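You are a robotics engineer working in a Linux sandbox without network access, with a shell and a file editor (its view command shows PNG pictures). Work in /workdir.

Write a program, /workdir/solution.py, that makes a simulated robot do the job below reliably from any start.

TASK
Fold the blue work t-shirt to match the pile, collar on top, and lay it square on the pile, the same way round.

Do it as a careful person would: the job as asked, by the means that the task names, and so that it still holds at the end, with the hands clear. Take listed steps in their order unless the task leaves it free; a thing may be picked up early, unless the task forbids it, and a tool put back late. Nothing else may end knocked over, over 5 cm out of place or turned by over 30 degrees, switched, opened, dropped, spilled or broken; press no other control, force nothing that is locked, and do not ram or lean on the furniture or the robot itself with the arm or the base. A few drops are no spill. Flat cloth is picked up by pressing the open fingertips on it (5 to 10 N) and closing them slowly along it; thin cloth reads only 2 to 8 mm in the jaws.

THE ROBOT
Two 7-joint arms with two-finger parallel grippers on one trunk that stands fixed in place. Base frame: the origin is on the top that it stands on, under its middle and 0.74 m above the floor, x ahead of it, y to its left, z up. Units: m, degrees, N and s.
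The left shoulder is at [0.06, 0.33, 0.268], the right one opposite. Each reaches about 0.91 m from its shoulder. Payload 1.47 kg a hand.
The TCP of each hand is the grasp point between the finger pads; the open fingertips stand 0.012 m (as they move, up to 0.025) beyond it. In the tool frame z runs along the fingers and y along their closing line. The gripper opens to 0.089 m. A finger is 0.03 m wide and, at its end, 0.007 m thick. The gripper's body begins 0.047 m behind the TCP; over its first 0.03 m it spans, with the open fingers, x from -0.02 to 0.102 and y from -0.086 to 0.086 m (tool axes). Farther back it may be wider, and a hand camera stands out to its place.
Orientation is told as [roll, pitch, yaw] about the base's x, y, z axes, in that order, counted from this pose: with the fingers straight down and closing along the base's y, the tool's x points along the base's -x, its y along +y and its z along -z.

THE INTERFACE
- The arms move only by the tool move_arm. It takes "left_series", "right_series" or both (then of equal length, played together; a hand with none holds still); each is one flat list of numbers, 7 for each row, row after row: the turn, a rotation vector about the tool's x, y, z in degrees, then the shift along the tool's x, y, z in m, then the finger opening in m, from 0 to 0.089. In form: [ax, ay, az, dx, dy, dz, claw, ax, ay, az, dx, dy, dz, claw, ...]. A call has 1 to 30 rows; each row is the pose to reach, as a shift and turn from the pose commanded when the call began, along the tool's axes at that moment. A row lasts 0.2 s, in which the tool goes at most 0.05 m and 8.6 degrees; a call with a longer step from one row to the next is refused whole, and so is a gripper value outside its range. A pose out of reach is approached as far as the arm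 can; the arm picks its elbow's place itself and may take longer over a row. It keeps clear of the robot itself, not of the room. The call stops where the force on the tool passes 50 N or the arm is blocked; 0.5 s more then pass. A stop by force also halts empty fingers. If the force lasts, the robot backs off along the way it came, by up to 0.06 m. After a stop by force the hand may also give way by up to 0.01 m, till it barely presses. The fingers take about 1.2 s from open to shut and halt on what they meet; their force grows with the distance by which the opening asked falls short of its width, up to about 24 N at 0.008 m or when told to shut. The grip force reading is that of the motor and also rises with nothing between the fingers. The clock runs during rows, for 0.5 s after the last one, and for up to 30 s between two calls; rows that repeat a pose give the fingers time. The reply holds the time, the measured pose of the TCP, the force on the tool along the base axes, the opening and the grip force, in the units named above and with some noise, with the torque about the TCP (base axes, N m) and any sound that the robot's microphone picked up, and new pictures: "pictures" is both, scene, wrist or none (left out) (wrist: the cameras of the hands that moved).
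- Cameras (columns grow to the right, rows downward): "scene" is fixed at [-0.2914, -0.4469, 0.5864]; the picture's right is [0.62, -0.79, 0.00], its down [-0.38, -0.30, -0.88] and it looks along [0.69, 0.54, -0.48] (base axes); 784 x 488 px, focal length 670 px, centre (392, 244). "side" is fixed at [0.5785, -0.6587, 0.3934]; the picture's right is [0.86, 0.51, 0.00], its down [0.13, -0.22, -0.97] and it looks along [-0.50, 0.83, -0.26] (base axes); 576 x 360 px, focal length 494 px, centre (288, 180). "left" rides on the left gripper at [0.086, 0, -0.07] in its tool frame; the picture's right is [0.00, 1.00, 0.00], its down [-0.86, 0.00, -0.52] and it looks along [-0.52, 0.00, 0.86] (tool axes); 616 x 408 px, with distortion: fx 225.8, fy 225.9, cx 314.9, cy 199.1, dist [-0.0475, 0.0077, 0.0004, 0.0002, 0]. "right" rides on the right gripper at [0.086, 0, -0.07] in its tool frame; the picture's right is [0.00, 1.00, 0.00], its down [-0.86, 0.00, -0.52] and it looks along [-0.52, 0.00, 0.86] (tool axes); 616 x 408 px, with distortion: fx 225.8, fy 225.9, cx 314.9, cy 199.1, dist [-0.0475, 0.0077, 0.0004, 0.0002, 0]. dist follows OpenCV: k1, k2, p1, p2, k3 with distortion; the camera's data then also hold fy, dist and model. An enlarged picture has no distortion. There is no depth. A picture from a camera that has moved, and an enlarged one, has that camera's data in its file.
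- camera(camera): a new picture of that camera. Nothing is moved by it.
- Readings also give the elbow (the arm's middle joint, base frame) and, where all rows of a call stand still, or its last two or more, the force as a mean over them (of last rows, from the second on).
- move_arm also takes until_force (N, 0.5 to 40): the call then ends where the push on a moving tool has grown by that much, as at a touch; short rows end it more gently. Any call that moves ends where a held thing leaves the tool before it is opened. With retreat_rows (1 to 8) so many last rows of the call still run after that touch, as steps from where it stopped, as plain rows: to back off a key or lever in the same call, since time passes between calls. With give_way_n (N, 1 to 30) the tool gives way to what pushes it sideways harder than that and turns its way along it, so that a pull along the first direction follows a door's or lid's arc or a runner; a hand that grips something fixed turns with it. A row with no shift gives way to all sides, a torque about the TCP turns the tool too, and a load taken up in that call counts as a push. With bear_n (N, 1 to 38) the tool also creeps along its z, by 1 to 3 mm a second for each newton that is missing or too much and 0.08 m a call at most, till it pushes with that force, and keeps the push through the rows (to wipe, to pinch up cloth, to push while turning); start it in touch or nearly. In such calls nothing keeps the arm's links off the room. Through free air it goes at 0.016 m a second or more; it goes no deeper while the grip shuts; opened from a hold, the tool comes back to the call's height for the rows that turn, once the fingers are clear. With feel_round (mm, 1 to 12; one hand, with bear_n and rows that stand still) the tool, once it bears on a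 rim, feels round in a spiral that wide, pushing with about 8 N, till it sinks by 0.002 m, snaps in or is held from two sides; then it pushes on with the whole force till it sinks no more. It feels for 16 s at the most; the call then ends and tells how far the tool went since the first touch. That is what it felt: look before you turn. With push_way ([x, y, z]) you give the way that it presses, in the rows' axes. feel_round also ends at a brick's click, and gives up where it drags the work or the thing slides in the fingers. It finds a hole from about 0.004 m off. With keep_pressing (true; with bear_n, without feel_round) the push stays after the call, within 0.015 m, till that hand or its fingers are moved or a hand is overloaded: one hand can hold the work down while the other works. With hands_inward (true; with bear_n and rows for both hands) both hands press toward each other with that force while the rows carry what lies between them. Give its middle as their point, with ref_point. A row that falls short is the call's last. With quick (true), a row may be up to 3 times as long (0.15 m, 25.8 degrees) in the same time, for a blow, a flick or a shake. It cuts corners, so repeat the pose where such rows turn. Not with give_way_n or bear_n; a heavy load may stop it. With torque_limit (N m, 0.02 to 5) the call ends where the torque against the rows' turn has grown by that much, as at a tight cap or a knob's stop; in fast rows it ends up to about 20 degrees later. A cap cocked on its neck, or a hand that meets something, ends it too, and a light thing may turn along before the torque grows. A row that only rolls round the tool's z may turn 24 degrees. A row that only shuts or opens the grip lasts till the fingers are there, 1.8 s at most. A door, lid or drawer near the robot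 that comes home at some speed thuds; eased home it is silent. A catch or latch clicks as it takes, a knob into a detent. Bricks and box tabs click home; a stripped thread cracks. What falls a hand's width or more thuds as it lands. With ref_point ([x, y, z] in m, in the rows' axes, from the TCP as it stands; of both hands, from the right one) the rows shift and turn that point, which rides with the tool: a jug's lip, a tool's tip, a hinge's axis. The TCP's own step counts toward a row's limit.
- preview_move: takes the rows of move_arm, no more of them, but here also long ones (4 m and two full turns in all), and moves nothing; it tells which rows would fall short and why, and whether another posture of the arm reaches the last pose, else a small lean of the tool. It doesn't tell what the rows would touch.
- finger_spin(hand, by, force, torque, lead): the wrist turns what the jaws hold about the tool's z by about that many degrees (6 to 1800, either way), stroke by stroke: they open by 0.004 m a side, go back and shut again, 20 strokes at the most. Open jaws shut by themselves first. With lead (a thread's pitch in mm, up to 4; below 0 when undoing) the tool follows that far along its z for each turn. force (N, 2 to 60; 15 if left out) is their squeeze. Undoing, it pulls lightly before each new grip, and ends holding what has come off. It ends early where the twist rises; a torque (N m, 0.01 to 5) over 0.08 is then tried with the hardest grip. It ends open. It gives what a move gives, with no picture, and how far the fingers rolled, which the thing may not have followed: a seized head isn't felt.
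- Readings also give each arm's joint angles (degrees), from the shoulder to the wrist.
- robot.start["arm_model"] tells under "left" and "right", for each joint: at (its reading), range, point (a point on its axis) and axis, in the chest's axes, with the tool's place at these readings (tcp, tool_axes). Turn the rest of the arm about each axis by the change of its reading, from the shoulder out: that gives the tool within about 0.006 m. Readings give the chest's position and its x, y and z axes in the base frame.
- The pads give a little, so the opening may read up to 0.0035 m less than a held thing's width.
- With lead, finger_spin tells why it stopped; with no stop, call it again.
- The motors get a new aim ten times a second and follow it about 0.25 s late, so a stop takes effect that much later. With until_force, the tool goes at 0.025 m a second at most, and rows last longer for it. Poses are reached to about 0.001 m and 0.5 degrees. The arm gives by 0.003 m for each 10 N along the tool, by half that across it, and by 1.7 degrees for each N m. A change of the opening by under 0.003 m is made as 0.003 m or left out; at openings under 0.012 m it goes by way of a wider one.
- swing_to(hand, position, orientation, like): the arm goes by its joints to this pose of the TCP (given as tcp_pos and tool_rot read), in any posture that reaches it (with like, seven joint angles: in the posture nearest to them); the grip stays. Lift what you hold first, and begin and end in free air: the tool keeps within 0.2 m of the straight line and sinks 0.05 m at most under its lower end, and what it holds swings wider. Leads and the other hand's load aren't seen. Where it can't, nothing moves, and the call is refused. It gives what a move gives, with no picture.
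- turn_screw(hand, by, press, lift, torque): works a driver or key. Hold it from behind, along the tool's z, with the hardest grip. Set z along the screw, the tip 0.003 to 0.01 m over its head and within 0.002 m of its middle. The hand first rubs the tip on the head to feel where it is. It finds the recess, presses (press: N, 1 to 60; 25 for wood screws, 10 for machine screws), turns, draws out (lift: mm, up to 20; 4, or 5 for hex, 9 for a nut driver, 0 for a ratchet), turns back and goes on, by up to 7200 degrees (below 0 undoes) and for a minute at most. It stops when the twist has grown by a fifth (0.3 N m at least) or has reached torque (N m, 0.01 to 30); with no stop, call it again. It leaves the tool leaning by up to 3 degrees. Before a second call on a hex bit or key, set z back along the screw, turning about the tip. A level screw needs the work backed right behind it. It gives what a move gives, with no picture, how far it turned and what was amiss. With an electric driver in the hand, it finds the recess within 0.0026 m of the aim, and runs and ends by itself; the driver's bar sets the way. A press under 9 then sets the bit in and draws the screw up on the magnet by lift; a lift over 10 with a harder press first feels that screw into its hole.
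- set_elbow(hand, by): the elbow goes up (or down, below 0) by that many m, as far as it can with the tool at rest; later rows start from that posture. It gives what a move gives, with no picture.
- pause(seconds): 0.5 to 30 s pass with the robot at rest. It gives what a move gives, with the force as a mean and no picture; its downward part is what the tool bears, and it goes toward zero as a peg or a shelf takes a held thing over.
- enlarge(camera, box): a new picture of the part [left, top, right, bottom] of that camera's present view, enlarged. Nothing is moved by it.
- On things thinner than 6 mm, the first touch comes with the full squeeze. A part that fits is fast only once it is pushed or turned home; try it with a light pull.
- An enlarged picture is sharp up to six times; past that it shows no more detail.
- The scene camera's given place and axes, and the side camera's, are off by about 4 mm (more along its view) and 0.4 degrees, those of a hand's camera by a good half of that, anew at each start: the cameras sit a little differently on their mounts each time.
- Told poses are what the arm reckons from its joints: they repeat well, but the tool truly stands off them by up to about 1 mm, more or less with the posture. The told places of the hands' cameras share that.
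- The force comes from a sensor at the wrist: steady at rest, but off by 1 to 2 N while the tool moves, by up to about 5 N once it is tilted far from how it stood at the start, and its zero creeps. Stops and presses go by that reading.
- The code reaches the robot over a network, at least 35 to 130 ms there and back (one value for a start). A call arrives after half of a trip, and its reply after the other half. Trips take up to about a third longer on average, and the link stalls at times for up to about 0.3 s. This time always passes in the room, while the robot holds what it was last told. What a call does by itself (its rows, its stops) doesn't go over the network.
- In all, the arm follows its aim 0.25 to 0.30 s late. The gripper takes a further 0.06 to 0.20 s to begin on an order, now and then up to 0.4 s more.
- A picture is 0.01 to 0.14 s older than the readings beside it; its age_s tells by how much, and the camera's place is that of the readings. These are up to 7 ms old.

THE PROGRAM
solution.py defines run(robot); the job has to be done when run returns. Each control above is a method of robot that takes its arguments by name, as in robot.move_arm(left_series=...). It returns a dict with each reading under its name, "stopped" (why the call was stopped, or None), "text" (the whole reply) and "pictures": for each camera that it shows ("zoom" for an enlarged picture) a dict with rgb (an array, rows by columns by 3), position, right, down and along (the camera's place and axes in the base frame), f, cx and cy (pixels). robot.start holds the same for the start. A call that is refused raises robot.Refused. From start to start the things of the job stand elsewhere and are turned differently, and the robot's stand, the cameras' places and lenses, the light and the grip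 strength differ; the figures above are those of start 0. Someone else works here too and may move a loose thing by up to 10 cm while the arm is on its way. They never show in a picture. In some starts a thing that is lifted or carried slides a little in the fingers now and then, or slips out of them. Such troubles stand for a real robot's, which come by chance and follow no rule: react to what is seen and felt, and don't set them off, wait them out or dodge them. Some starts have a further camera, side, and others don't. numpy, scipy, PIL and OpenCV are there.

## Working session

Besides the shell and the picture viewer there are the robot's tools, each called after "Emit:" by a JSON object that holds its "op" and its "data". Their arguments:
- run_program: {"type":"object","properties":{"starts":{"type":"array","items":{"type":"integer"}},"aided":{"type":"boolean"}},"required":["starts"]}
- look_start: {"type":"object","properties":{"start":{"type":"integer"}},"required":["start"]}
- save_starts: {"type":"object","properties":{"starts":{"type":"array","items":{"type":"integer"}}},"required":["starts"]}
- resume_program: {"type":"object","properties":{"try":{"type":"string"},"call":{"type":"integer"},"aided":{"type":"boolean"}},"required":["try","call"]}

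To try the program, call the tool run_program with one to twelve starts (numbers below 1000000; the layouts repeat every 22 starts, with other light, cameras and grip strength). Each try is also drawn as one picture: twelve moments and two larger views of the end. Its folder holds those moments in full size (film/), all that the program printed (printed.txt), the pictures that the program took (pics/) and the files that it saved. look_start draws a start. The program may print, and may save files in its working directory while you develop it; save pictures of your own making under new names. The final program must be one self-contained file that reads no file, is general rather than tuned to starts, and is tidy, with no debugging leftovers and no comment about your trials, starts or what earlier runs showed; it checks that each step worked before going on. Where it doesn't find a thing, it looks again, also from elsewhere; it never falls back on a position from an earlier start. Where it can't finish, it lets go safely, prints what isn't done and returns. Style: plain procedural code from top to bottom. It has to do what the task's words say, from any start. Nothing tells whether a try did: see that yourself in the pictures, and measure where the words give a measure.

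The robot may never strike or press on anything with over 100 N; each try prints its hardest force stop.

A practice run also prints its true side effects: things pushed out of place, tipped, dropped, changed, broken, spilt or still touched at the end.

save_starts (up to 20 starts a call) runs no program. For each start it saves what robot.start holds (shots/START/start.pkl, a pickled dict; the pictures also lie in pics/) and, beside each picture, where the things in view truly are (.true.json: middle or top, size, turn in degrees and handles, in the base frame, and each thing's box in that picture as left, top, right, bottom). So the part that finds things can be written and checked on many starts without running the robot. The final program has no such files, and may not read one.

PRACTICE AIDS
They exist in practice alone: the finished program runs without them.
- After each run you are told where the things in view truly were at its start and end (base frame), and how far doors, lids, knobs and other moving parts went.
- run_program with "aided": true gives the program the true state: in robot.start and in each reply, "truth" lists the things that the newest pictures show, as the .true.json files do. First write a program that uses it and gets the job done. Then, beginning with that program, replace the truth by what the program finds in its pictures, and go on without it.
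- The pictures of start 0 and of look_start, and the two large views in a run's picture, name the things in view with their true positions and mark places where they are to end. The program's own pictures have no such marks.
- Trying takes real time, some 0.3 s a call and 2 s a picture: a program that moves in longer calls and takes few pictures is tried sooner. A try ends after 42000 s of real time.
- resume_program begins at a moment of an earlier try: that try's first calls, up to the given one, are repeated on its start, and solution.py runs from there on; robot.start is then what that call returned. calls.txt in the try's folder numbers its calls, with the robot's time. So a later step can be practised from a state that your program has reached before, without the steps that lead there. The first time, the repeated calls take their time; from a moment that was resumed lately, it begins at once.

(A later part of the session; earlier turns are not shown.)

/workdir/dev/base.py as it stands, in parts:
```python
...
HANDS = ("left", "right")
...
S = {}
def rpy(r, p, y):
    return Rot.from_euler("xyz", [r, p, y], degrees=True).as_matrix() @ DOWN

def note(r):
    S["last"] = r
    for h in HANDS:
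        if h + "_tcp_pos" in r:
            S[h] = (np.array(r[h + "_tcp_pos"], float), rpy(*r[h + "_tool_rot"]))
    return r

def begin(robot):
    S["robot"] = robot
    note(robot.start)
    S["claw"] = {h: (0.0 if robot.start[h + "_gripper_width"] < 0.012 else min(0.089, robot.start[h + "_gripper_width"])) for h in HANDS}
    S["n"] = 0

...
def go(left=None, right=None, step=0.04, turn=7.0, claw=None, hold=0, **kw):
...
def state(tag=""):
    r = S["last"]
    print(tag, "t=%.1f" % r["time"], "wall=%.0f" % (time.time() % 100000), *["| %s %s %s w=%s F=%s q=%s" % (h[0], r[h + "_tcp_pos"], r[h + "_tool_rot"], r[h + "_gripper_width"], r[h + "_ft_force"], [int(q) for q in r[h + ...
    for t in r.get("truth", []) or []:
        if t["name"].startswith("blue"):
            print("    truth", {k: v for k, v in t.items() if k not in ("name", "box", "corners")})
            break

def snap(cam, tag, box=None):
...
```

Emit:
{"op": "run_program", "data": {"starts": [0,1,2,3], "aided": true}}

```text
start 0: the program ran to its end; ended at 7 s after 7 calls; force stops 0; side effects: none; picture: runs/004_start0/film.png
truly, at the start (base frame, m): blue work t-shirt middle [0.246, -0.046, 0.019], its own corners (two of the hem, then the upper outer ends) [[0.33, -0.265, 0.002], [0.164, 0.165, 0.001], [0.09, 0.211, 0.021], [0.361, -0.33, 0.013]], the middle of its top edge [0.156, -0.067, 0.015], 30% lying open
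truly, at the end (base frame, m): blue work t-shirt middle [0.246, -0.046, 0.019], its own corners (two of the hem, then the upper outer ends) [[0.33, -0.265, 0.002], [0.164, 0.165, 0.001], [0.09, 0.211, 0.021], [0.361, -0.33, 0.013]], the middle of its top edge [0.156, -0.067, 0.015], 30% lying open
 'left_gripper_width', 'left_grip_force', 'left_joint angles', 'left_elbow', 'right_tcp_pos', 'right_tool_rot', 'right_ft_force', 'right_wrist_torque', 'right_gripper_width', 'right_grip_force', 'right_joint angles', 'right_elbow', "left joints allow a turn about the tool's z of", "right joints allow a turn about the tool's z of", 'chest position', 'chest axes', 'truth', 'pictures'])
    truth top_left {'centre': [0.246, -0.046, 0.019], 'top_z': 0.066, 'own_corners': [[0.33, -0.265, 0.002], [0.164, 0.165, 0.001], [0.09, 0.211, 0.021], [0.361, -0.33, 0.013]], 'lies_open': 0.3, 'neck': [0.156, -0.067, 0.015]}
    truth zoom_left {'centre': [0.246, -0.046, 0.019], 'top_z': 0.066, 'own_corners': [[0.33, -0.265, 0.002], [0.164, 0.165, 0.001], [0.09, 0.211, 0.021], [0.361, -0.33, 0.013]], 'lies_open': 0.3, 'neck': [0.156, -0.067, 0.015]}
{'position': array([0.4395, 0.2007, 0.6528]), 'right': array([-0.0019, -1.    , -0.0028]), 'down': array([-1.    ,  0.0018,  0.0085]), 'along': array([-0.0085,  0.0029, -1.    ]), 'f': 434.6, 'cx': 322.3, 'cy': 280.5, 'age_s': 0.033, 'rgb': (411, 616, 3)}
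    truth top_right {'centre': [0.246, -0.046, 0.019], 'top_z': 0.066, 'own_corners': [[0.33, -0.265, 0.002], [0.164, 0.165, 0.001], [0.09, 0.211, 0.021], [0.361, -0.33, 0.013]], 'lies_open': 0.3, 'neck': [0.156, -0.067, 0.015]}
    truth zoom_right {'centre': [0.246, -0.046, 0.019], 'top_z': 0.066, 'own_corners': [[0.33, -0.265, 0.002], [0.164, 0.165, 0.001], [0.09, 0.211, 0.021], [0.361, -0.33, 0.013]], 'lies_open': 0.3, 'neck': [0.156, -0.067, 0.015]}
{'position': array([ 0.438 , -0.1986,  0.6533]), 'right': array([ 0.0031, -1.    ,  0.0034]), 'down': array([-0.9999, -0.0031,  0.0103]), 'along': array([-0.0103, -0.0035, -0.9999]), 'f': 434.6, 'cx': 322.3, 'cy': 280.5, 'age_s': 0.038, 'rgb': (411, 616, 3)}
    truth scene {'centre': [0.246, -0.046, 0.019], 'top_z': 0.066, 'own_corners': [[0.33, -0.265, 0.002], [0.164, 0.165, 0.001], [0.09, 0.211, 0.021], [0.361, -0.33, 0.013]], 'lies_open': 0.3, 'neck': [0.156, -0.067, 0.015]}
c t=6.6 wall=36180 | l [0.4004, 0.1999, 0.5497] [-0.2, 30.6, 179.7] w=0.0888 F=[0.5, 0.2, -0.2] q=[4, -34, 13, 104, -1, 80, 17] | r [0.4004, -0.1994, 0.5494] [0.2, 30.5, -179.9] w=0.0888 F=[0.0, 0.4, 0.2] q=[31, -32, 0, 103, -15, 82, 29]
    truth {'centre': [0.246, -0.046, 0.019], 'top_z': 0.066, 'own_corners': [[0.33, -0.265, 0.002], [0.164, 0.165, 0.001], [0.09, 0.211, 0.021], [0.361, -0.33, 0.013]], 'lies_open': 0.3, 'neck': [0.156, -0.067, 0.015]}

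start 1: the program ran to its end; ended at 7 s after 7 calls; force stops 0; side effects: none; picture: runs/004_start1/film.png
truly, at the start (base frame, m): blue work t-shirt middle [0.218, 0.029, 0.022], its own corners (two of the hem, then the upper outer ends) [[0.403, -0.118, 0.002], [0.044, 0.171, 0.002], [-0.056, 0.157, 0.02], [0.461, -0.167, 0.009]], the middle of its top edge [0.208, 0.021, 0.047], 28% lying open; folded work t-shirt middle [0.596, -0.427, 0.049], turned 127.0 degrees; folded work t-shirt middle [0.58, -0.424, 0.029], turned 129.0 degrees; folded work t-shirt middle [0.58, -0.432, 0.009], turned 126.0 degrees
truly, at the end (base frame, m): blue work t-shirt middle [0.218, 0.029, 0.022], its own corners (two of the hem, then the upper outer ends) [[0.403, -0.118, 0.002], [0.044, 0.171, 0.002], [-0.056, 0.157, 0.02], [0.461, -0.167, 0.009]], the middle of its top edge [0.208, 0.021, 0.047], 28% lying open
per_width', 'left_grip_force', 'left_joint angles', 'left_elbow', 'right_tcp_pos', 'right_tool_rot', 'right_ft_force', 'right_wrist_torque', 'right_gripper_width', 'right_grip_force', 'right_joint angles', 'right_elbow', "left joints allow a turn about the tool's z of", "right joints allow a turn about the tool's z of", 'chest position', 'chest axes', 'truth', 'pictures'])
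    truth top_left {'centre': [0.218, 0.029, 0.022], 'top_z': 0.094, 'own_corners': [[0.403, -0.118, 0.002], [0.044, 0.171, 0.002], [-0.056, 0.157, 0.02], [0.461, -0.167, 0.009]], 'lies_open': 0.28, 'neck': [0.208, 0.021, 0.047]}
    truth zoom_left {'centre': [0.218, 0.029, 0.022], 'top_z': 0.094, 'own_corners': [[0.403, -0.118, 0.002], [0.044, 0.171, 0.002], [-0.056, 0.157, 0.02], [0.461, -0.167, 0.009]], 'lies_open': 0.28, 'neck': [0.208, 0.021, 0.047]}
{'position': array([0.4379, 0.2006, 0.6526]), 'right': array([ 0.0026, -1.    , -0.006 ]), 'down': array([-1.    , -0.0026,  0.0015]), 'along': array([-0.0015,  0.006 , -1.    ]), 'f': 434.6, 'cx': 322.3, 'cy': 280.5, 'age_s': 0.106, 'rgb': (411, 616, 3)}
    truth top_right {'centre': [0.218, 0.029, 0.022], 'top_z': 0.094, 'own_corners': [[0.403, -0.118, 0.002], [0.044, 0.171, 0.002], [-0.056, 0.157, 0.02], [0.461, -0.167, 0.009]], 'lies_open': 0.28, 'neck': [0.208, 0.021, 0.047]}
    truth zoom_right {'centre': [0.218, 0.029, 0.022], 'top_z': 0.094, 'own_corners': [[0.403, -0.118, 0.002], [0.044, 0.171, 0.002], [-0.056, 0.157, 0.02], [0.461, -0.167, 0.009]], 'lies_open': 0.28, 'neck': [0.208, 0.021, 0.047]}
{'position': array([ 0.4364, -0.2003,  0.6545]), 'right': array([-0.0018, -1.    , -0.0041]), 'down': array([-1.    ,  0.0018, -0.    ]), 'along': array([ 0.    ,  0.0041, -1.    ]), 'f': 434.6, 'cx': 322.3, 'cy': 280.5, 'age_s': 0.104, 'rgb': (411, 616, 3)}
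    truth scene {'centre': [0.218, 0.029, 0.022], 'top_z': 0.094, 'own_corners': [[0.403, -0.118, 0.002], [0.044, 0.171, 0.002], [-0.056, 0.157, 0.02], [0.461, -0.167, 0.009]], 'lies_open': 0.28, 'neck': [0.208, 0.021, 0.047]}
c t=6.7 wall=36182 | l [0.4, 0.2003, 0.5495] [-0.3, 31.0, -179.9] w=0.0888 F=[0.3, -0.1, -0.2] q=[24, -33, 3, 104, -12, 81, 26] | r [0.3998, -0.2003, 0.55] [-0.3, 31.2, 179.8] w=0.0888 F=[-0.4, -0.4, 0.5] q=[20, -33, 5, 104, -9, 80, 24]
    truth {'centre': [0.218, 0.029, 0.022], 'top_z': 0.094, 'own_corners': [[0.403, -0.118, 0.002], [0.044, 0.171, 0.002], [-0.056, 0.157, 0.02], [0.461, -0.167, 0.009]], 'lies_open': 0.28, 'neck': [0.208, 0.021, 0.047]}

start 2: the program ran to its end; ended at 7 s after 7 calls; force stops 0; side effects: none; picture: runs/004_start2/film.png
truly, at the start (base frame, m): blue work t-shirt middle [0.234, -0.007, 0.019], its own corners (two of the hem, then the upper outer ends) [[0.213, 0.228, 0.002], [0.253, -0.237, 0.002], [0.309, -0.301, 0.017], [0.197, 0.288, 0.016]], the middle of its top edge [0.345, -0.014, 0.011], 30% lying open; folded work t-shirt middle [0.225, 0.575, 0.049], turned -95.0 degrees; folded work t-shirt middle [0.234, 0.564, 0.029], turned -94.0 degrees
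truly, at the end (base frame, m): blue work t-shirt middle [0.234, -0.007, 0.019], its own corners (two of the hem, then the upper outer ends) [[0.213, 0.228, 0.002], [0.253, -0.237, 0.002], [0.309, -0.301, 0.017], [0.197, 0.288, 0.016]], the middle of its top edge [0.345, -0.014, 0.011], 30% lying open
idth', 'left_grip_force', 'left_joint angles', 'left_elbow', 'right_tcp_pos', 'right_tool_rot', 'right_ft_force', 'right_wrist_torque', 'right_gripper_width', 'right_grip_force', 'right_joint angles', 'right_elbow', "left joints allow a turn about the tool's z of", "right joints allow a turn about the tool's z of", 'chest position', 'chest axes', 'truth', 'pictures'])
    truth top_left {'centre': [0.234, -0.007, 0.019], 'top_z': 0.067, 'own_corners': [[0.213, 0.228, 0.002], [0.253, -0.237, 0.002], [0.309, -0.301, 0.017], [0.197, 0.288, 0.016]], 'lies_open': 0.3, 'neck': [0.345, -0.014, 0.011]}
    truth zoom_left {'centre': [0.234, -0.007, 0.019], 'top_z': 0.067, 'own_corners': [[0.213, 0.228, 0.002], [0.253, -0.237, 0.002], [0.309, -0.301, 0.017], [0.197, 0.288, 0.016]], 'lies_open': 0.3, 'neck': [0.345, -0.014, 0.011]}
{'position': array([0.4383, 0.2003, 0.6527]), 'right': array([-0.0031, -1.    , -0.0016]), 'down': array([-1.    ,  0.0031,  0.0021]), 'along': array([-0.0021,  0.0017, -1.    ]), 'f': 434.6, 'cx': 322.3, 'cy': 280.5, 'age_s': 0.029, 'rgb': (411, 616, 3)}
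    truth top_right {'centre': [0.234, -0.007, 0.019], 'top_z': 0.067, 'own_corners': [[0.213, 0.228, 0.002], [0.253, -0.237, 0.002], [0.309, -0.301, 0.017], [0.197, 0.288, 0.016]], 'lies_open': 0.3, 'neck': [0.345, -0.014, 0.011]}
    truth zoom_right {'centre': [0.234, -0.007, 0.019], 'top_z': 0.067, 'own_corners': [[0.213, 0.228, 0.002], [0.253, -0.237, 0.002], [0.309, -0.301, 0.017], [0.197, 0.288, 0.016]], 'lies_open': 0.3, 'neck': [0.345, -0.014, 0.011]}
{'position': array([ 0.4367, -0.1983,  0.6538]), 'right': array([ 0.0034, -1.    ,  0.0057]), 'down': array([-1.    , -0.0034,  0.0038]), 'along': array([-0.0036, -0.0057, -1.    ]), 'f': 434.6, 'cx': 322.3, 'cy': 280.5, 'age_s': 0.014, 'rgb': (411, 616, 3)}
    truth scene {'centre': [0.234, -0.007, 0.019], 'top_z': 0.067, 'own_corners': [[0.213, 0.228, 0.002], [0.253, -0.237, 0.002], [0.309, -0.301, 0.017], [0.197, 0.288, 0.016]], 'lies_open': 0.3, 'neck': [0.345, -0.014, 0.011]}
c t=6.6 wall=36180 | l [0.4003, 0.1999, 0.5505] [0.0, 31.0, 179.8] w=0.0888 F=[-0.3, 0.1, 0.4] q=[22, -33, 4, 104, -10, 81, 25] | r [0.4001, -0.1995, 0.5498] [0.4, 30.9, -179.8] w=0.0888 F=[0.2, 0.1, 0.4] q=[1, -35, 15, 104, 0, 80, 16]
    truth {'centre': [0.234, -0.007, 0.019], 'top_z': 0.067, 'own_corners': [[0.213, 0.228, 0.002], [0.253, -0.237, 0.002], [0.309, -0.301, 0.017], [0.197, 0.288, 0.016]], 'lies_open': 0.3, 'neck': [0.345, -0.014, 0.011]}

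start 3: the program ran to its end; ended at 4 s after 7 calls; force stops 0; side effects: none; picture: runs/004_start3/film.png
truly, at the start (base frame, m): blue work t-shirt middle [0.293, 0.327, 0.019], its own corners (two of the hem, then the upper outer ends) [[0.279, 0.09, 0.002], [0.301, 0.55, 0.002], [0.243, 0.627, 0.018], [0.28, 0.023, 0.012]], the middle of its top edge [0.209, 0.361, 0.034], 30% lying open; folded work t-shirt middle [0.362, -0.247, 0.049], turned 95.0 degrees; folded work t-shirt middle [0.353, -0.249, 0.029], turned 96.0 degrees; folded work t-shirt middle [0.347, -0.253, 0.009], turned 93.0 degrees
truly, at the end (base frame, m): blue work t-shirt middle [0.293, 0.327, 0.019], its own corners (two of the hem, then the upper outer ends) [[0.279, 0.09, 0.002], [0.301, 0.55, 0.002], [0.243, 0.627, 0.018], [0.28, 0.023, 0.012]], the middle of its top edge [0.209, 0.361, 0.034], 30% lying open; folded work t-shirt middle [0.362, -0.247, 0.049], turned 95.0 degrees; folded work t-shirt middle [0.353, -0.249, 0.029], turned 96.0 degrees; folded work t-shirt middle [0.347, -0.253, 0.009], turned 93.0 degrees
_force', 'left_joint angles', 'left_elbow', 'left hand out of reach, approached as far as the arm can', 'right_tcp_pos', 'right_tool_rot', 'right_ft_force', 'right_wrist_torque', 'right_gripper_width', 'right_grip_force', 'right_joint angles', 'right_elbow', "left joints allow a turn about the tool's z of", "right joints allow a turn about the tool's z of", 'chest position', 'chest axes', 'truth', 'pictures'])
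    truth top_left {'centre': [0.293, 0.327, 0.019], 'top_z': 0.072, 'own_corners': [[0.279, 0.09, 0.002], [0.301, 0.55, 0.002], [0.243, 0.627, 0.018], [0.28, 0.023, 0.012]], 'lies_open': 0.3, 'neck': [0.209, 0.361, 0.034]}
    truth zoom_left {'centre': [0.293, 0.327, 0.019], 'top_z': 0.072, 'own_corners': [[0.279, 0.09, 0.002], [0.301, 0.55, 0.002], [0.243, 0.627, 0.018], [0.28, 0.023, 0.012]], 'lies_open': 0.3, 'neck': [0.209, 0.361, 0.034]}
{'position': array([0.3412, 0.1992, 0.4792]), 'right': array([-0.9438,  0.3307,  0.0029]), 'down': array([0.2849, 0.8087, 0.5146]), 'along': array([ 0.1678,  0.4865, -0.8574]), 'f': 434.6, 'cx': 322.3, 'cy': 280.5, 'age_s': 0.092, 'rgb': (411, 616, 3)}
    truth top_right {'centre': [0.293, 0.327, 0.019], 'top_z': 0.072, 'own_corners': [[0.279, 0.09, 0.002], [0.301, 0.55, 0.002], [0.243, 0.627, 0.018], [0.28, 0.023, 0.012]], 'lies_open': 0.3, 'neck': [0.209, 0.361, 0.034]}
    truth zoom_right {'centre': [0.293, 0.327, 0.019], 'top_z': 0.072, 'own_corners': [[0.279, 0.09, 0.002], [0.301, 0.55, 0.002], [0.243, 0.627, 0.018], [0.28, 0.023, 0.012]], 'lies_open': 0.3, 'neck': [0.209, 0.361, 0.034]}
{'position': array([ 0.3527, -0.0958,  0.5113]), 'right': array([0.9905, 0.1353, 0.0245]), 'down': array([ 0.1052, -0.86  ,  0.4994]), 'along': array([ 0.0886, -0.492 , -0.8661]), 'f': 434.6, 'cx': 322.3, 'cy': 280.5, 'age_s': 0.098, 'rgb': (411, 616, 3)}
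    truth scene {'centre': [0.293, 0.327, 0.019], 'top_z': 0.072, 'own_corners': [[0.279, 0.09, 0.002], [0.301, 0.55, 0.002], [0.243, 0.627, 0.018], [0.28, 0.023, 0.012]], 'lies_open': 0.3, 'neck': [0.209, 0.361, 0.034]}
c t=3.7 wall=36179 | l [0.3684, 0.2803, 0.4102] [0.2, 0.1, 70.7] w=0.0889 F=[0.0, -0.2, -0.1] q=[-129, -87, 21, 102, 55, 154, 175] | r [0.3663, -0.179, 0.4389] [1.5, 1.2, -82.3] w=0.0889 F=[-0.1, -0.1, -0.1] q=[30, -23, -3, 105, 0, 96, -70]
    truth {'centre': [0.293, 0.327, 0.019], 'top_z': 0.072, 'own_corners': [[0.279, 0.09, 0.002], [0.301, 0.55, 0.002], [0.243, 0.627, 0.018], [0.28, 0.023, 0.012]], 'lies_open': 0.3, 'neck': [0.209, 0.361, 0.034]}
```

```bash
cd /workdir; ls runs/004_start0 runs/004_start0/*/; cat runs/004_start0/calls.txt | cut -c1-200; head -40 runs/004_start3/printed.txt | cut -c1-400 | grep -v truth; python3 -c "
import pickle
for i in range(40):
    d=pickle.load(open(f'shots/{i}/start.pkl','rb'))
    print(i,[round(v,2) for v in d['left_tcp_pos']],[int(q) for q in d['left_joint angles']],[round(v,2) for v in d['right_tcp_pos']],[int(q) for q in d['right_joint angles']], len(d['pictures']), int(d['pictures']['left']['f']),d['pictures']['left']['rgb'].shape[:2])
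"
```

```text
runs/004_start0:
calls.txt
film
film.png
pics
printed.txt
scene.pkl
solution.py
top_left.pkl
top_right.pkl
zoom_left.pkl
zoom_right.pkl

runs/004_start0/film/:
00_0s.png
01_0s.png
02_7s.png
03_7s.png
04_7s.png
05_7s.png
06_7s.png
07_7s.png
08_7s.png
09_7s.png
10_7s.png
11_7s.png

runs/004_start0/pics/:
000_left.json
000_left.png
000_right.json
000_right.png
000_scene.json
000_scene.png
000_side.json
000_side.png
004_left.json
004_left.png
005_zoom.json
005_zoom.png
006_right.json
006_right.png
007_zoom.json
007_zoom.png
008_scene.json
008_scene.png
1 3.2 s move_arm
2 6.6 s move_arm
3 6.7 s camera
4 6.8 s enlarge
5 6.9 s camera
6 7.0 s enlarge
7 7.0 s camera
start t=0.0 wall=36174 | l [0.3997, 0.5012, 0.2664] [0.1, 0.0, 0.0] w=0.0889 F=[0.0, 0.0, 0.0] q=[-61, -21, 30, 129, 11, 70, 143] | r [0.3877, 0.0572, 0.3338] [0.0, 0.0, 0.0] w=0.0889 F=[0.0, 0.0, 0.0] q=[46, 5, 4, 92, 0, 81, -129]
a t=2.8 wall=36176 | l [0.3687, 0.2801, 0.4098] [0.2, 0.0, 70.8] w=0.0889 F=[-0.1, 0.2, -0.1] q=[-129, -87, 21, 102, 56, 154, 175] | r [0.3639, -0.1777, 0.4326] [0.0, 0.0, -76.5] w=0.0889 F=[0.0, -0.1, 0.0] q=[31, -23, -3, 105, -1, 97, -75]
b t=3.7 wall=36177 | l [0.3684, 0.2803, 0.4102] [0.2, 0.1, 70.7] w=0.0889 F=[0.0, -0.2, -0.1] q=[-129, -87, 21, 102, 55, 154, 175] | r [0.3663, -0.179, 0.4389] [1.5, 1.2, -82.3] w=0.0889 F=[-0.1, -0.1, -0.1] q=[30, -23, -3, 105, 0, 96, -70]
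time: 3.7
left_tcp_pos: [0.3684, 0.2803, 0.4102]
left_tool_rot: [0.2, 0.1, 70.7]
left_ft_force: [0.0, -0.2, -0.1]
left_wrist_torque: [0.02, -0.01, -0.01]
left_gripper_width: 0.0889
left_grip_force: 0.1
left_joint angles: [-129.4, -87.5, 21.2, 102.2, 55.9, 154.4, 175.5]
left_elbow: [0.2589, 0.1182, 0.3299]
left hand out of reach, approached as far as the arm can: row 1 (row 1: the arm would meet the robot's body; short by 0.01 m and 7.0 degrees)
right_tcp_pos: [0.3663, -0.179, 0.4389]
right_tool_rot: [1.5, 1.2, -82.3]
right_ft_force: [-0.1, -0.1, -0.1]
right_wrist_torque: [0.0, -0.01, 0.0]
right_gripper_width: 0.0889
right_grip_force: 0.0
right_joint angles: [30.1, -23.8, -3.0, 105.5, -0.5, 96.5, -70.5]
right_elbow: [0.0009, -0.3681, 0.5569]
left joints allow a turn about the tool's z of: [360.0, 0.0]
right joints allow a turn about the tool's z of: [310.0, -180.0]
chest position: [0.0, -0.0, 0.2681]
chest axes: [[1.0, 0.0, 0.0], [0.0, 1.0, 0.0], [0.0, 0.0, 1.0]]
dict_keys(['stopped', 'text', 'time', 'left_tcp_pos', 'left_tool_rot', 'left_ft_force', 'left_wrist_torque', 'left_gripper_width', 'left_grip_force', 'left_joint angles', 'left_elbow', 'left hand out of reach, approached as far as the arm can', 'right_tcp_pos', 'right_tool_rot', 'right_ft_force', 'right_wrist_torque', 'right_gripper_width', 'right_grip_force', 'right_joint angles', 'right_elbow', 
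{'position': array([0.3412, 0.1992, 0.4792]), 'right': array([-0.9438,  0.3307,  0.0029]), 'down': array([0.2849, 0.8087, 0.5146]), 'along': array([ 0.1678,  0.4865, -0.8574]), 'f': 434.6, 'cx': 322.3, 'cy': 280.5, 'age_s': 0.092, 'rgb': (411, 616, 3)}
{'position': array([ 0.3527, -0.0958,  0.5113]), 'right': array([0.9905, 0.1353, 0.0245]), 'down': array([ 0.1052, -0.86  ,  0.4994]), 'along': array([ 0.0886, -0.492 , -0.8661]), 'f': 434.6, 'cx': 322.3, 'cy': 280.5, 'age_s': 0.098, 'rgb': (411, 616, 3)}
c t=3.7 wall=36179 | l [0.3684, 0.2803, 0.4102] [0.2, 0.1, 70.7] w=0.0889 F=[0.0, -0.2, -0.1] q=[-129, -87, 21, 102, 55, 154, 175] | r [0.3663, -0.179, 0.4389] [1.5, 1.2, -82.3] w=0.0889 F=[-0.1, -0.1, -0.1] q=[30, -23, -3, 105, 0, 96, -70]
0 [0.38, 0.09, 0.32] [48, -16, -10, 118, -3, 76, -140] [0.42, -0.2, 0.32] [80, -32, -46, 120, -23, 83, -138] 4 225 (408, 616)
1 [0.41, 0.21, 0.32] [70, -30, -40, 122, -19, 82, -143] [0.43, -0.17, 0.29] [66, -18, -37, 121, -11, 73, -146] 4 225 (408, 616)
2 [0.37, 0.28, 0.32] [65, -44, -37, 129, -25, 88, -142] [0.38, -0.09, 0.34] [45, -15, -7, 114, -2, 81, -141] 4 225 (408, 616)
3 [0.4, 0.5, 0.27] [-61, -21, 30, 129, 11, 70, 143] [0.39, 0.06, 0.33] [46, 5, 4, 92, 0, 81, -129] 4 225 (408, 616)
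4 [0.35, 0.54, 0.36] [-37, -22, 1, 117, 0, 85, 143] [0.39, 0.04, 0.36] [44, 4, 4, 90, 0, 85, -131] 4 225 (408, 616)
5 [0.47, 0.18, 0.28] [77, -14, -51, 116, -11, 72, -149] [0.44, -0.16, 0.28] [66, -16, -37, 121, -10, 71, -146] 4 225 (408, 616)
6 [0.44, 0.15, 0.26] [39, -10, -13, 123, -2, 67, -152] [0.32, -0.22, 0.36] [61, -42, -24, 127, -16, 92, -137] 4 225 (408, 616)
7 [0.4, 0.23, 0.3] [36, -25, -16, 128, -7, 75, -156] [0.38, -0.11, 0.33] [48, -18, -11, 118, -3, 79, -141] 4 225 (408, 616)
8 [0.39, 0.43, 0.33] [-58, -30, 31, 123, 15, 83, 147] [0.46, 0.08, 0.3] [42, 18, 3, 81, -1, 79, -133] 4 225 (408, 616)
9 [0.37, 0.13, 0.32] [43, -21, -8, 122, -3, 78, -143] [0.35, -0.17, 0.34] [61, -32, -24, 125, -12, 84, -138] 4 225 (408, 616)
10 [0.38, 0.11, 0.32] [44, -18, -8, 119, -2, 78, -142] [0.33, -0.2, 0.35] [61, -39, -24, 127, -15, 89, -138] 4 225 (408, 616)
11 [0.36, 0.14, 0.32] [44, -24, -10, 124, -4, 79, -144] [0.42, -0.2, 0.26] [65, -25, -39, 130, -16, 70, -145] 4 225 (408, 616)
12 [0.43, 0.17, 0.29] [50, -16, -23, 121, -6, 73, -150] [0.42, -0.2, 0.31] [65, -25, -37, 123, -15, 78, -145] 4 225 (408, 616)
13 [0.33, 0.42, 0.36] [-45, -39, 16, 127, 10, 91, 148] [0.46, 0.03, 0.28] [34, 12, 8, 93, -1, 73, -136] 4 225 (408, 616)
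14 [0.39, 0.52, 0.32] [-37, -18, 5, 119, 1, 78, 148] [0.39, 0.05, 0.35] [45, 5, 4, 90, 0, 84, -130] 4 225 (408, 616)
15 [0.42, 0.2, 0.27] [72, -26, -44, 127, -19, 73, -142] [0.37, -0.12, 0.34] [56, -22, -18, 119, -7, 81, -139] 4 225 (408, 616)
16 [0.41, 0.22, 0.31] [70, -31, -41, 124, -20, 81, -142] [0.36, -0.14, 0.34] [57, -25, -20, 121, -8, 82, -139] 4 225 (408, 616)
17 [0.39, 0.25, 0.29] [65, -36, -39, 131, -22, 79, -143] [0.45, -0.11, 0.27] [32, -5, -2, 116, 0, 69, -150] 4 225 (408, 616)
18 [0.37, 0.12, 0.36] [43, -19, -7, 114, -2, 84, -143] [0.36, -0.15, 0.33] [61, -28, -23, 124, -11, 82, -138] 4 225 (408, 616)
19 [0.46, 0.18, 0.26] [76, -15, -50, 121, -12, 69, -148] [0.44, -0.15, 0.29] [66, -14, -36, 118, -8, 73, -146] 4 225 (408, 616)
20 [0.37, 0.52, 0.31] [-46, -22, 11, 125, 4, 77, 143] [0.46, 0.05, 0.25] [40, 15, 4, 93, -1, 71, -135] 4 225 (408, 616)
21 [0.41, 0.21, 0.27] [71, -29, -43, 129, -20, 73, -142] [0.44, -0.15, 0.26] [66, -13, -37, 122, -9, 69, -146] 4 225 (408, 616)
22 [0.44, 0.15, 0.29] [40, -12, -13, 119, -3, 73, -152] [0.42, -0.2, 0.28] [79, -32, -48, 126, -24, 77, -138] 4 225 (408, 616)
23 [0.41, 0.22, 0.25] [72, -30, -45, 132, -22, 71, -141] [0.37, -0.13, 0.34] [58, -23, -20, 120, -8, 81, -139] 4 225 (408, 616)
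24 [0.4, 0.23, 0.31] [82, -40, -47, 124, -28, 86, -135] [0.38, -0.09, 0.35] [46, -15, -8, 112, -2, 82, -141] 4 225 (408, 616)
25 [0.42, 0.48, 0.25] [-65, -20, 38, 128, 13, 68, 145] [0.39, 0.06, 0.35] [45, 6, 4, 89, 0, 83, -129] 4 225 (408, 616)
26 [0.41, 0.44, 0.26] [-38, -23, 18, 132, 7, 69, 155] [0.38, 0.08, 0.32] [45, 8, 6, 92, 0, 79, -127] 4 225 (408, 616)
27 [0.42, 0.19, 0.26] [73, -24, -45, 128, -18, 70, -142] [0.35, -0.17, 0.33] [61, -30, -24, 126, -12, 82, -138] 4 225 (408, 616)
28 [0.38, 0.11, 0.32] [60, -19, -21, 119, -7, 79, -138] [0.35, -0.18, 0.34] [61, -33, -24, 125, -13, 85, -138] 4 225 (408, 616)
29 [0.35, 0.18, 0.34] [61, -33, -24, 126, -13, 85, -138] [0.45, -0.1, 0.26] [30, -3, 0, 115, 0, 67, -149] 4 225 (408, 616)
30 [0.42, 0.45, 0.33] [-40, -21, 18, 120, 6, 79, 155] [0.53, 0.0, 0.28] [18, 21, 21, 82, -7, 78, -139] 4 225 (408, 616)
31 [0.44, 0.14, 0.25] [46, -10, -19, 123, -3, 66, -150] [0.35, -0.17, 0.32] [61, -31, -24, 127, -12, 81, -138] 4 225 (408, 616)
32 [0.38, 0.09, 0.35] [37, -14, 0, 112, 0, 82, -142] [0.38, -0.26, 0.33] [73, -42, -41, 125, -26, 90, -139] 4 225 (408, 616)
33 [0.42, 0.19, 0.25] [73, -26, -45, 129, -19, 70, -142] [0.36, -0.16, 0.34] [61, -30, -23, 123, -11, 84, -138] 4 225 (408, 616)
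34 [0.41, 0.22, 0.27] [70, -31, -43, 129, -21, 75, -142] [0.37, -0.11, 0.34] [53, -19, -15, 116, -5, 82, -140] 4 225 (408, 616)
35 [0.4, 0.53, 0.35] [-68, -19, 31, 113, 10, 83, 140] [0.53, 0.0, 0.26] [17, 21, 21, 85, -8, 74, -139] 4 225 (408, 616)
36 [0.36, 0.53, 0.36] [-42, -22, 6, 117, 2, 85, 143] [0.39, 0.06, 0.28] [45, 5, 4, 101, 0, 73, -129] 4 225 (408, 616)
37 [0.41, 0.21, 0.29] [70, -30, -42, 126, -20, 77, -142] [0.42, -0.2, 0.31] [65, -25, -37, 123, -15, 78, -145] 4 225 (408, 616)
38 [0.42, 0.2, 0.31] [71, -26, -41, 121, -17, 80, -143] [0.42, -0.19, 0.27] [66, -22, -38, 127, -14, 71, -145] 4 225 (408, 616)
39 [0.41, 0.32, 0.3] [75, -49, -51, 126, -36, 89, -142] [0.46, -0.08, 0.27] [26, -1, 5, 112, 0, 69, -148] 4 225 (408, 616)
```

View /workdir/runs/004_start0/film.png

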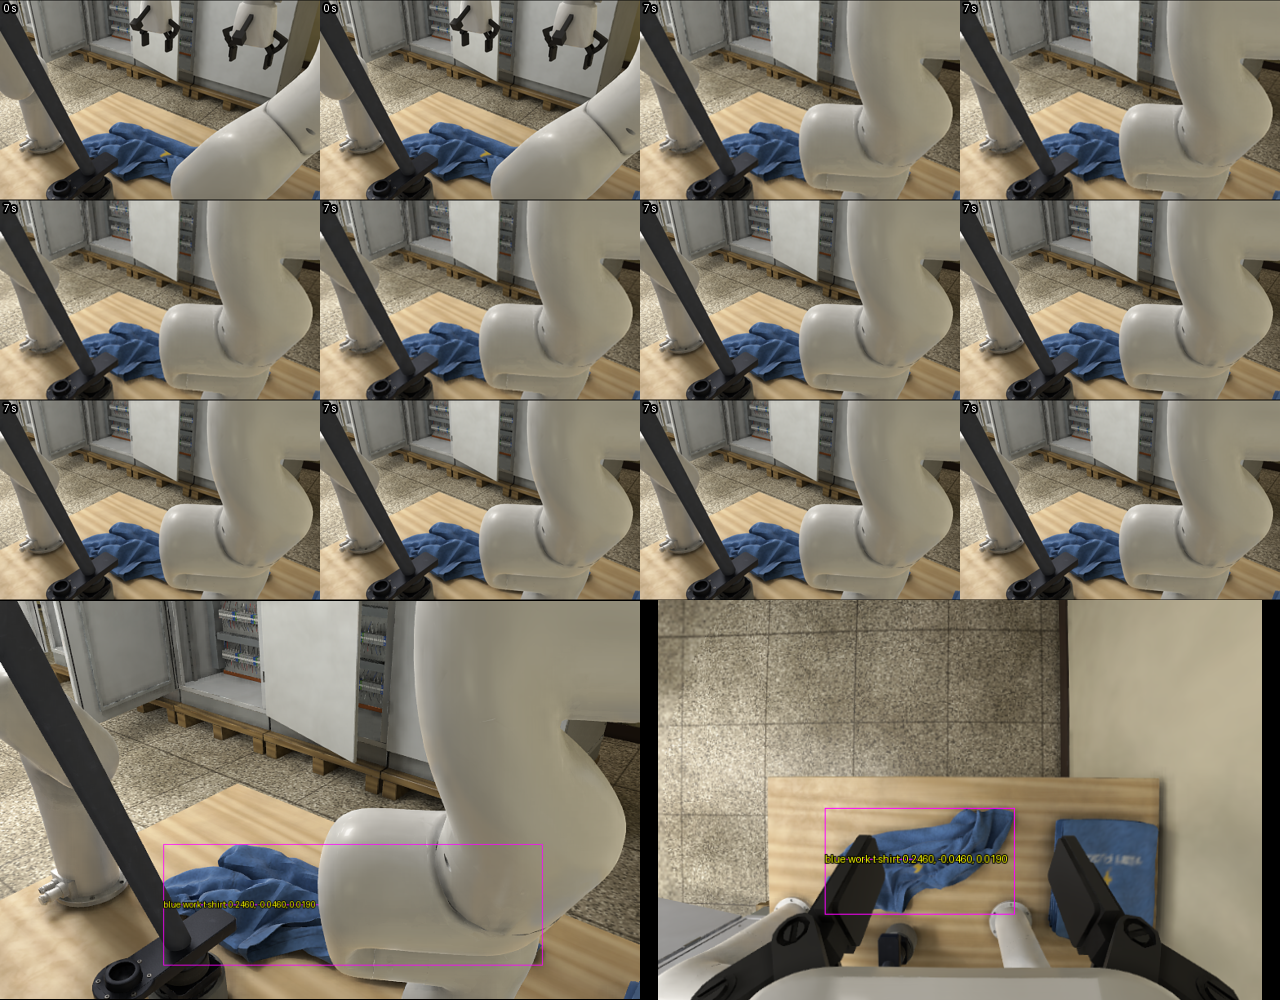

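```bash
cd /workdir; cat >> dev/base.py <<'E'

import builtins
def print(*a):
    with open("log.txt", "a") as f:
        builtins.print(*a, file=f)
E
cat > dev/e1.py <<'E'

def run(robot):
    begin(robot)
    state("start")
    for h, s in (("right", -1), ("left", 1)):
        note(robot.swing_to(hand=h, position=[0.38, s*0.24, 0.55], orientation=[0, 5, 180], like=[15, -20, 0, 90, 0, 100, 15]))
        state(h)
    for h in HANDS:
        snap(h, "top_" + h)
    t = S["truth"]
    c = np.array(t["centre"]); h = "left" if c[1] > 0.1 else "right"
    o = "right" if h == "left" else "left"
    go(**{h: ([c[0] + 0.03, c[1], 0.45], rpy(0, 20, 180)), o: ([0.38, 0.4 if o == "left" else -0.24, 0.55], None)})
    state("over")
    p = snap(h, "near")
    snap(h, "zoom", [150, 60, 470, 272])
E
cat dev/base.py dev/e1.py > solution.py; cat > tools/viz.py <<'E'
import pickle, numpy as np, cv2, glob
def load(f):
    p=pickle.load(open(f,'rb')); 
    if p['rgb'].ndim<3: p['rgb']=cv2.imdecode(p['rgb'],1)
    return p
def project(p,P):
    d=np.asarray(P)-p['position']; z=d@p['along']; x=(d@p['right'])/np.maximum(z,1e-6); y=(d@p['down'])/np.maximum(z,1e-6)
    bad=(z<=0.01)|(x*x+y*y>4)
    if 'dist' in p:
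        k1,k2,p1,p2,k3=p['dist']; r=np.minimum(x*x+y*y,9); g=1+k1*r+k2*r*r+k3*r**3
        x,y=x*g+2*p1*x*y+p2*(r+2*x*x), y*g+p1*(r+2*y*y)+2*p2*x*y
    u=p['cx']+p['f']*x; v=p['cy']+p.get('fy',p['f'])*y
    return np.where(bad,-1e4,u),np.where(bad,-1e4,v)
def ortho(p,x0=-0.45,x1=1.0,y0=-0.9,y1=0.9,res=0.004,z=0.0,grid=0.1):
    X,Y=np.meshgrid(np.arange(x1,x0,-res),np.arange(y1,y0,-res),indexing='ij')
    u,v=project(p,np.stack([X,Y,np.full_like(X,z)],-1))
    im=cv2.remap(p['rgb'],(u-.5).astype('f4'),(v-.5).astype('f4'),cv2.INTER_CUBIC)
    if grid:
        for x in np.arange(np.ceil(x0/grid)*grid,x1,grid):
            for y in np.arange(np.ceil(y0/grid)*grid,y1,grid):
                cv2.circle(im,(int(round((y1-y)/res)),int(round((x1-x)/res))),2 if abs(x)<1e-6 or abs(y)<1e-6 else 1,(255,0,0),-1)
    return im
def tile(ims,n,f):
    h=max(i.shape[0] for i in ims); w=max(i.shape[1] for i in ims)
    ims=[np.pad(i,((0,h-i.shape[0]),(0,w-i.shape[1]),(0,0))) for i in ims]
    while len(ims)%n: ims.append(np.zeros_like(ims[0]))
    cv2.imwrite(f,np.vstack([np.hstack(ims[i:i+n]) for i in range(0,len(ims),n)])[...,::-1],[1,92])
def label(im,t):
    im=np.ascontiguousarray(im); cv2.putText(im,str(t),(5,20),0,.6,(0,0,0),4); cv2.putText(im,str(t),(5,20),0,.6,(255,255,0),1); return im
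def marks(p,im=None,s=1):
    im=p['rgb'].copy() if im is None else im
    for t in p.get('truth') or []:
        if t['name'].startswith('blue'):
            for k,P in enumerate(t['own_corners']+[t['neck']]):
                u,v=project(p,np.array(P)); c=(int(u*s),int(v*s))
                cv2.circle(im,c,3,(255,0,0),-1); cv2.putText(im,'0123N'[k],(c[0]+4,c[1]),0,.5,(255,0,0),1)
    return im
E
```

```text
(no output)
```

Emit:
{"op": "run_program", "data": {"starts": [0,1,2,3,5,8,9,10,15,16,17,18], "aided": true}}

```text
start 0: the program ran to its end; ended at 10 s after 7 calls; force stops 0; side effects: none; picture: runs/005_start0/film.png
truly, at the start (base frame, m): blue work t-shirt middle [0.246, -0.046, 0.019], its own corners (two of the hem, then the upper outer ends) [[0.33, -0.265, 0.002], [0.164, 0.165, 0.001], [0.09, 0.211, 0.021], [0.361, -0.33, 0.013]], the middle of its top edge [0.156, -0.067, 0.015], 30% lying open
truly, at the end (base frame, m): blue work t-shirt middle [0.246, -0.046, 0.019], its own corners (two of the hem, then the upper outer ends) [[0.33, -0.265, 0.002], [0.164, 0.165, 0.001], [0.09, 0.211, 0.021], [0.361, -0.33, 0.013]], the middle of its top edge [0.156, -0.067, 0.015], 30% lying open

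start 1: the program ran to its end; ended at 11 s after 7 calls; force stops 0; side effects: none; picture: runs/005_start1/film.png
truly, at the start (base frame, m): blue work t-shirt middle [0.218, 0.029, 0.022], its own corners (two of the hem, then the upper outer ends) [[0.403, -0.118, 0.002], [0.044, 0.171, 0.002], [-0.056, 0.157, 0.02], [0.461, -0.167, 0.009]], the middle of its top edge [0.208, 0.021, 0.047], 28% lying open; folded work t-shirt middle [0.596, -0.427, 0.049], turned 127.0 degrees; folded work t-shirt middle [0.58, -0.424, 0.029], turned 129.0 degrees; folded work t-shirt middle [0.58, -0.432, 0.009], turned 126.0 degrees
truly, at the end (base frame, m): blue work t-shirt middle [0.218, 0.029, 0.022], its own corners (two of the hem, then the upper outer ends) [[0.403, -0.118, 0.002], [0.044, 0.171, 0.002], [-0.056, 0.157, 0.02], [0.461, -0.167, 0.009]], the middle of its top edge [0.208, 0.021, 0.047], 28% lying open

start 2: the program ran to its end; ended at 11 s after 7 calls; force stops 0; side effects: none; picture: runs/005_start2/film.png
truly, at the start (base frame, m): blue work t-shirt middle [0.234, -0.007, 0.019], its own corners (two of the hem, then the upper outer ends) [[0.213, 0.228, 0.002], [0.253, -0.237, 0.002], [0.309, -0.301, 0.017], [0.197, 0.288, 0.016]], the middle of its top edge [0.345, -0.014, 0.011], 30% lying open; folded work t-shirt middle [0.225, 0.575, 0.049], turned -95.0 degrees; folded work t-shirt middle [0.234, 0.564, 0.029], turned -94.0 degrees
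truly, at the end (base frame, m): blue work t-shirt middle [0.234, -0.007, 0.019], its own corners (two of the hem, then the upper outer ends) [[0.213, 0.228, 0.002], [0.253, -0.237, 0.002], [0.309, -0.301, 0.017], [0.197, 0.288, 0.016]], the middle of its top edge [0.345, -0.014, 0.011], 30% lying open

start 3: the program ran to its end; ended at 9 s after 7 calls; force stops 0; side effects: none; picture: runs/005_start3/film.png
truly, at the start (base frame, m): blue work t-shirt middle [0.293, 0.327, 0.019], its own corners (two of the hem, then the upper outer ends) [[0.279, 0.09, 0.002], [0.301, 0.55, 0.002], [0.243, 0.627, 0.018], [0.28, 0.023, 0.012]], the middle of its top edge [0.209, 0.361, 0.034], 30% lying open; folded work t-shirt middle [0.362, -0.247, 0.049], turned 95.0 degrees; folded work t-shirt middle [0.353, -0.249, 0.029], turned 96.0 degrees; folded work t-shirt middle [0.347, -0.253, 0.009], turned 93.0 degrees
truly, at the end (base frame, m): blue work t-shirt middle [0.293, 0.327, 0.019], its own corners (two of the hem, then the upper outer ends) [[0.279, 0.09, 0.002], [0.301, 0.55, 0.002], [0.243, 0.627, 0.018], [0.28, 0.023, 0.012]], the middle of its top edge [0.209, 0.361, 0.034], 30% lying open

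start 5: the program ran to its end; ended at 11 s after 7 calls; force stops 0; side effects: none; picture: runs/005_start5/film.png
truly, at the start (base frame, m): blue work t-shirt middle [0.28, 0.023, 0.019], its own corners (two of the hem, then the upper outer ends) [[0.471, -0.121, 0.002], [0.089, 0.144, 0.002], [0.005, 0.136, 0.01], [0.536, -0.15, 0.01]], the middle of its top edge [0.206, -0.06, 0.002], 31% lying open; folded work t-shirt middle [0.547, -0.457, 0.049], turned 142.0 degrees; folded work t-shirt middle [0.542, -0.464, 0.029], turned 143.0 degrees; folded work t-shirt middle [0.544, -0.473, 0.009], turned 141.0 degrees
truly, at the end (base frame, m): blue work t-shirt middle [0.28, 0.023, 0.019], its own corners (two of the hem, then the upper outer ends) [[0.471, -0.121, 0.002], [0.089, 0.144, 0.002], [0.005, 0.136, 0.01], [0.536, -0.15, 0.01]], the middle of its top edge [0.206, -0.06, 0.002], 31% lying open

start 8: the program ran to its end; ended at 9 s after 7 calls; force stops 0; side effects: none; picture: runs/005_start8/film.png
truly, at the start (base frame, m): blue work t-shirt middle [0.283, 0.324, 0.018], its own corners (two of the hem, then the upper outer ends) [[0.195, 0.105, 0.002], [0.36, 0.537, 0.002], [0.333, 0.622, 0.02], [0.182, 0.035, 0.015]], the middle of its top edge [0.196, 0.368, 0.018], 31% lying open; folded work t-shirt middle [0.351, -0.26, 0.049], turned 98.0 degrees; folded work t-shirt middle [0.342, -0.261, 0.029], turned 99.0 degrees
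truly, at the end (base frame, m): blue work t-shirt middle [0.283, 0.324, 0.018], its own corners (two of the hem, then the upper outer ends) [[0.195, 0.105, 0.002], [0.36, 0.537, 0.002], [0.333, 0.622, 0.02], [0.182, 0.035, 0.015]], the middle of its top edge [0.196, 0.368, 0.018], 31% lying open

start 9: the program ran to its end; ended at 10 s after 7 calls; force stops 0; side effects: none; picture: runs/005_start9/film.png
truly, at the start (base frame, m): blue work t-shirt middle [0.245, -0.028, 0.02], its own corners (two of the hem, then the upper outer ends) [[0.379, -0.221, 0.002], [0.113, 0.156, 0.002], [0.023, 0.175, 0.022], [0.424, -0.281, 0.011]], the middle of its top edge [0.22, -0.032, 0.048], 29% lying open; folded work t-shirt middle [0.641, -0.33, 0.049], turned 134.0 degrees; folded work t-shirt middle [0.631, -0.333, 0.029], turned 135.0 degrees
truly, at the end (base frame, m): blue work t-shirt middle [0.245, -0.028, 0.02], its own corners (two of the hem, then the upper outer ends) [[0.379, -0.221, 0.002], [0.113, 0.156, 0.002], [0.023, 0.175, 0.022], [0.424, -0.281, 0.011]], the middle of its top edge [0.22, -0.032, 0.048], 29% lying open

start 10: the program ran to its end; ended at 11 s after 7 calls; force stops 0; side effects: none; picture: runs/005_start10/film.png
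truly, at the start (base frame, m): blue work t-shirt middle [0.273, -0.003, 0.02], its own corners (two of the hem, then the upper outer ends) [[0.187, -0.225, 0.002], [0.351, 0.211, 0.002], [0.321, 0.3, 0.016], [0.175, -0.293, 0.017]], the middle of its top edge [0.24, 0.03, 0.058], 28% lying open
truly, at the end (base frame, m): blue work t-shirt middle [0.273, -0.003, 0.02], its own corners (two of the hem, then the upper outer ends) [[0.187, -0.225, 0.002], [0.351, 0.211, 0.002], [0.321, 0.3, 0.016], [0.175, -0.293, 0.017]], the middle of its top edge [0.24, 0.03, 0.058], 28% lying open

start 15: the program ran to its end; ended at 11 s after 7 calls; force stops 0; side effects: none; picture: runs/005_start15/film.png
truly, at the start (base frame, m): blue work t-shirt middle [0.209, 0.049, 0.02], its own corners (two of the hem, then the upper outer ends) [[0.403, -0.088, 0.002], [0.021, 0.173, 0.002], [-0.078, 0.17, 0.024], [0.463, -0.129, 0.013]], the middle of its top edge [0.186, 0.021, 0.041], 29% lying open; folded work t-shirt middle [0.558, -0.352, 0.049], turned 140.0 degrees; folded work t-shirt middle [0.553, -0.36, 0.029], turned 141.0 degrees; folded work t-shirt middle [0.551, -0.366, 0.009], turned 138.0 degrees
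truly, at the end (base frame, m): blue work t-shirt middle [0.209, 0.049, 0.02], its own corners (two of the hem, then the upper outer ends) [[0.403, -0.088, 0.002], [0.021, 0.173, 0.002], [-0.078, 0.17, 0.024], [0.463, -0.129, 0.013]], the middle of its top edge [0.186, 0.021, 0.041], 29% lying open

start 16: the program ran to its end; ended at 10 s after 7 calls; force stops 0; side effects: none; picture: runs/005_start16/film.png
truly, at the start (base frame, m): blue work t-shirt middle [0.152, -0.049, 0.02], its own corners (two of the hem, then the upper outer ends) [[0.238, -0.27, 0.002], [0.073, 0.162, 0.002], [-0.023, 0.212, 0.017], [0.254, -0.346, 0.016]], the middle of its top edge [0.134, -0.036, 0.041], 28% lying open; folded work t-shirt middle [0.528, -0.394, 0.049], turned 124.0 degrees; folded work t-shirt middle [0.514, -0.39, 0.029], turned 125.0 degrees; folded work t-shirt middle [0.516, -0.4, 0.009], turned 123.0 degrees
truly, at the end (base frame, m): blue work t-shirt middle [0.152, -0.049, 0.02], its own corners (two of the hem, then the upper outer ends) [[0.238, -0.27, 0.002], [0.073, 0.162, 0.002], [-0.023, 0.212, 0.017], [0.254, -0.346, 0.016]], the middle of its top edge [0.134, -0.036, 0.041], 28% lying open

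start 17: the program ran to its end; ended at 11 s after 7 calls; force stops 0; side effects: none; picture: runs/005_start17/film.png
truly, at the start (base frame, m): blue work t-shirt middle [0.206, 0.053, 0.02], its own corners (two of the hem, then the upper outer ends) [[0.295, 0.269, 0.002], [0.121, -0.157, 0.001], [0.153, -0.241, 0.017], [0.324, 0.34, 0.012]], the middle of its top edge [0.229, 0.014, 0.047], 29% lying open; folded work t-shirt middle [0.251, 0.57, 0.049], turned -85.0 degrees; folded work t-shirt middle [0.26, 0.572, 0.029], turned -84.0 degrees; folded work t-shirt middle [0.265, 0.576, 0.009], turned -87.0 degrees
truly, at the end (base frame, m): blue work t-shirt middle [0.206, 0.053, 0.02], its own corners (two of the hem, then the upper outer ends) [[0.295, 0.269, 0.002], [0.121, -0.157, 0.001], [0.153, -0.241, 0.017], [0.324, 0.34, 0.012]], the middle of its top edge [0.229, 0.014, 0.047], 29% lying open

start 18: the program ran to its end; ended at 11 s after 7 calls; force stops 0; side effects: none; picture: runs/005_start18/film.png
truly, at the start (base frame, m): blue work t-shirt middle [0.189, 0.013, 0.02], its own corners (two of the hem, then the upper outer ends) [[0.353, -0.155, 0.002], [0.022, 0.168, 0.002], [-0.076, 0.173, 0.013], [0.418, -0.188, 0.017]], the middle of its top edge [0.171, 0.004, 0.042], 28% lying open
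truly, at the end (base frame, m): blue work t-shirt middle [0.189, 0.013, 0.02], its own corners (two of the hem, then the upper outer ends) [[0.353, -0.155, 0.002], [0.022, 0.168, 0.002], [-0.076, 0.173, 0.013], [0.418, -0.188, 0.017]], the middle of its top edge [0.171, 0.004, 0.042], 28% lying open
```

```bash
cd /workdir; cat > /tmp/a.py <<'E'
import sys; sys.path.insert(0,'tools')
from viz import *
ids=[0, 1, 2, 3, 5, 8, 9, 10, 15, 16, 17, 18]
ims=[]
for i in ids:
    a=ortho(load(f'runs/005_start{i}/top_left.pkl'));b=ortho(load(f'runs/005_start{i}/top_right.pkl'))
    ims.append(label(np.where((a.sum(2)>b.sum(2))[...,None],a,b),i))
tile(ims,4,'view/a.jpg')
tile([label(marks(load(f'runs/005_start{i}/zoom.pkl')),i) for i in ids],3,'view/b.jpg')
E
python3 /tmp/a.py; grep -v truth runs/005_start3/log.txt
```

```text
start t=0.0 wall=36253 | l [0.3997, 0.5012, 0.2664] [0.1, 0.0, 0.0] w=0.0889 F=[0.0, 0.0, 0.0] q=[-61, -21, 30, 129, 11, 70, 143] | r [0.3877, 0.0572, 0.3338] [0.0, 0.0, 0.0] w=0.0889 F=[0.0, 0.0, 0.0] q=[46, 5, 4, 92, 0, 81, -129]
right t=3.7 wall=36256 | l [0.3997, 0.5012, 0.2663] [0.1, 0.0, 0.0] w=0.0889 F=[0.0, -0.2, -0.1] q=[-61, -21, 30, 129, 11, 70, 143] | r [0.38, -0.2402, 0.5501] [0.2, 5.0, 180.0] w=0.0889 F=[-0.2, -0.1, 0.0] q=[15, -16, 1, 79, -1, 112, 15]
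left t=7.0 wall=36258 | l [0.3802, 0.2401, 0.5501] [0.0, 4.8, 179.9] w=0.0889 F=[0.0, -0.2, 0.2] q=[13, -16, 2, 79, 0, 112, 15] | r [0.3801, -0.2399, 0.5499] [0.2, 5.0, -179.9] w=0.0889 F=[-0.2, -0.1, -0.1] q=[15, -16, 1, 79, -1, 112, 15]
over t=8.8 wall=36261 | l [0.3226, 0.3271, 0.4485] [0.1, 20.1, -179.8] w=0.0889 F=[0.5, -0.7, 0.7] q=[12, -53, -4, 127, -6, 86, 8] | r [0.3801, -0.2398, 0.5499] [0.2, 5.0, -179.9] w=0.0889 F=[-0.3, -0.1, 0.0] q=[15, -16, 1, 79, -1, 112, 15]
```

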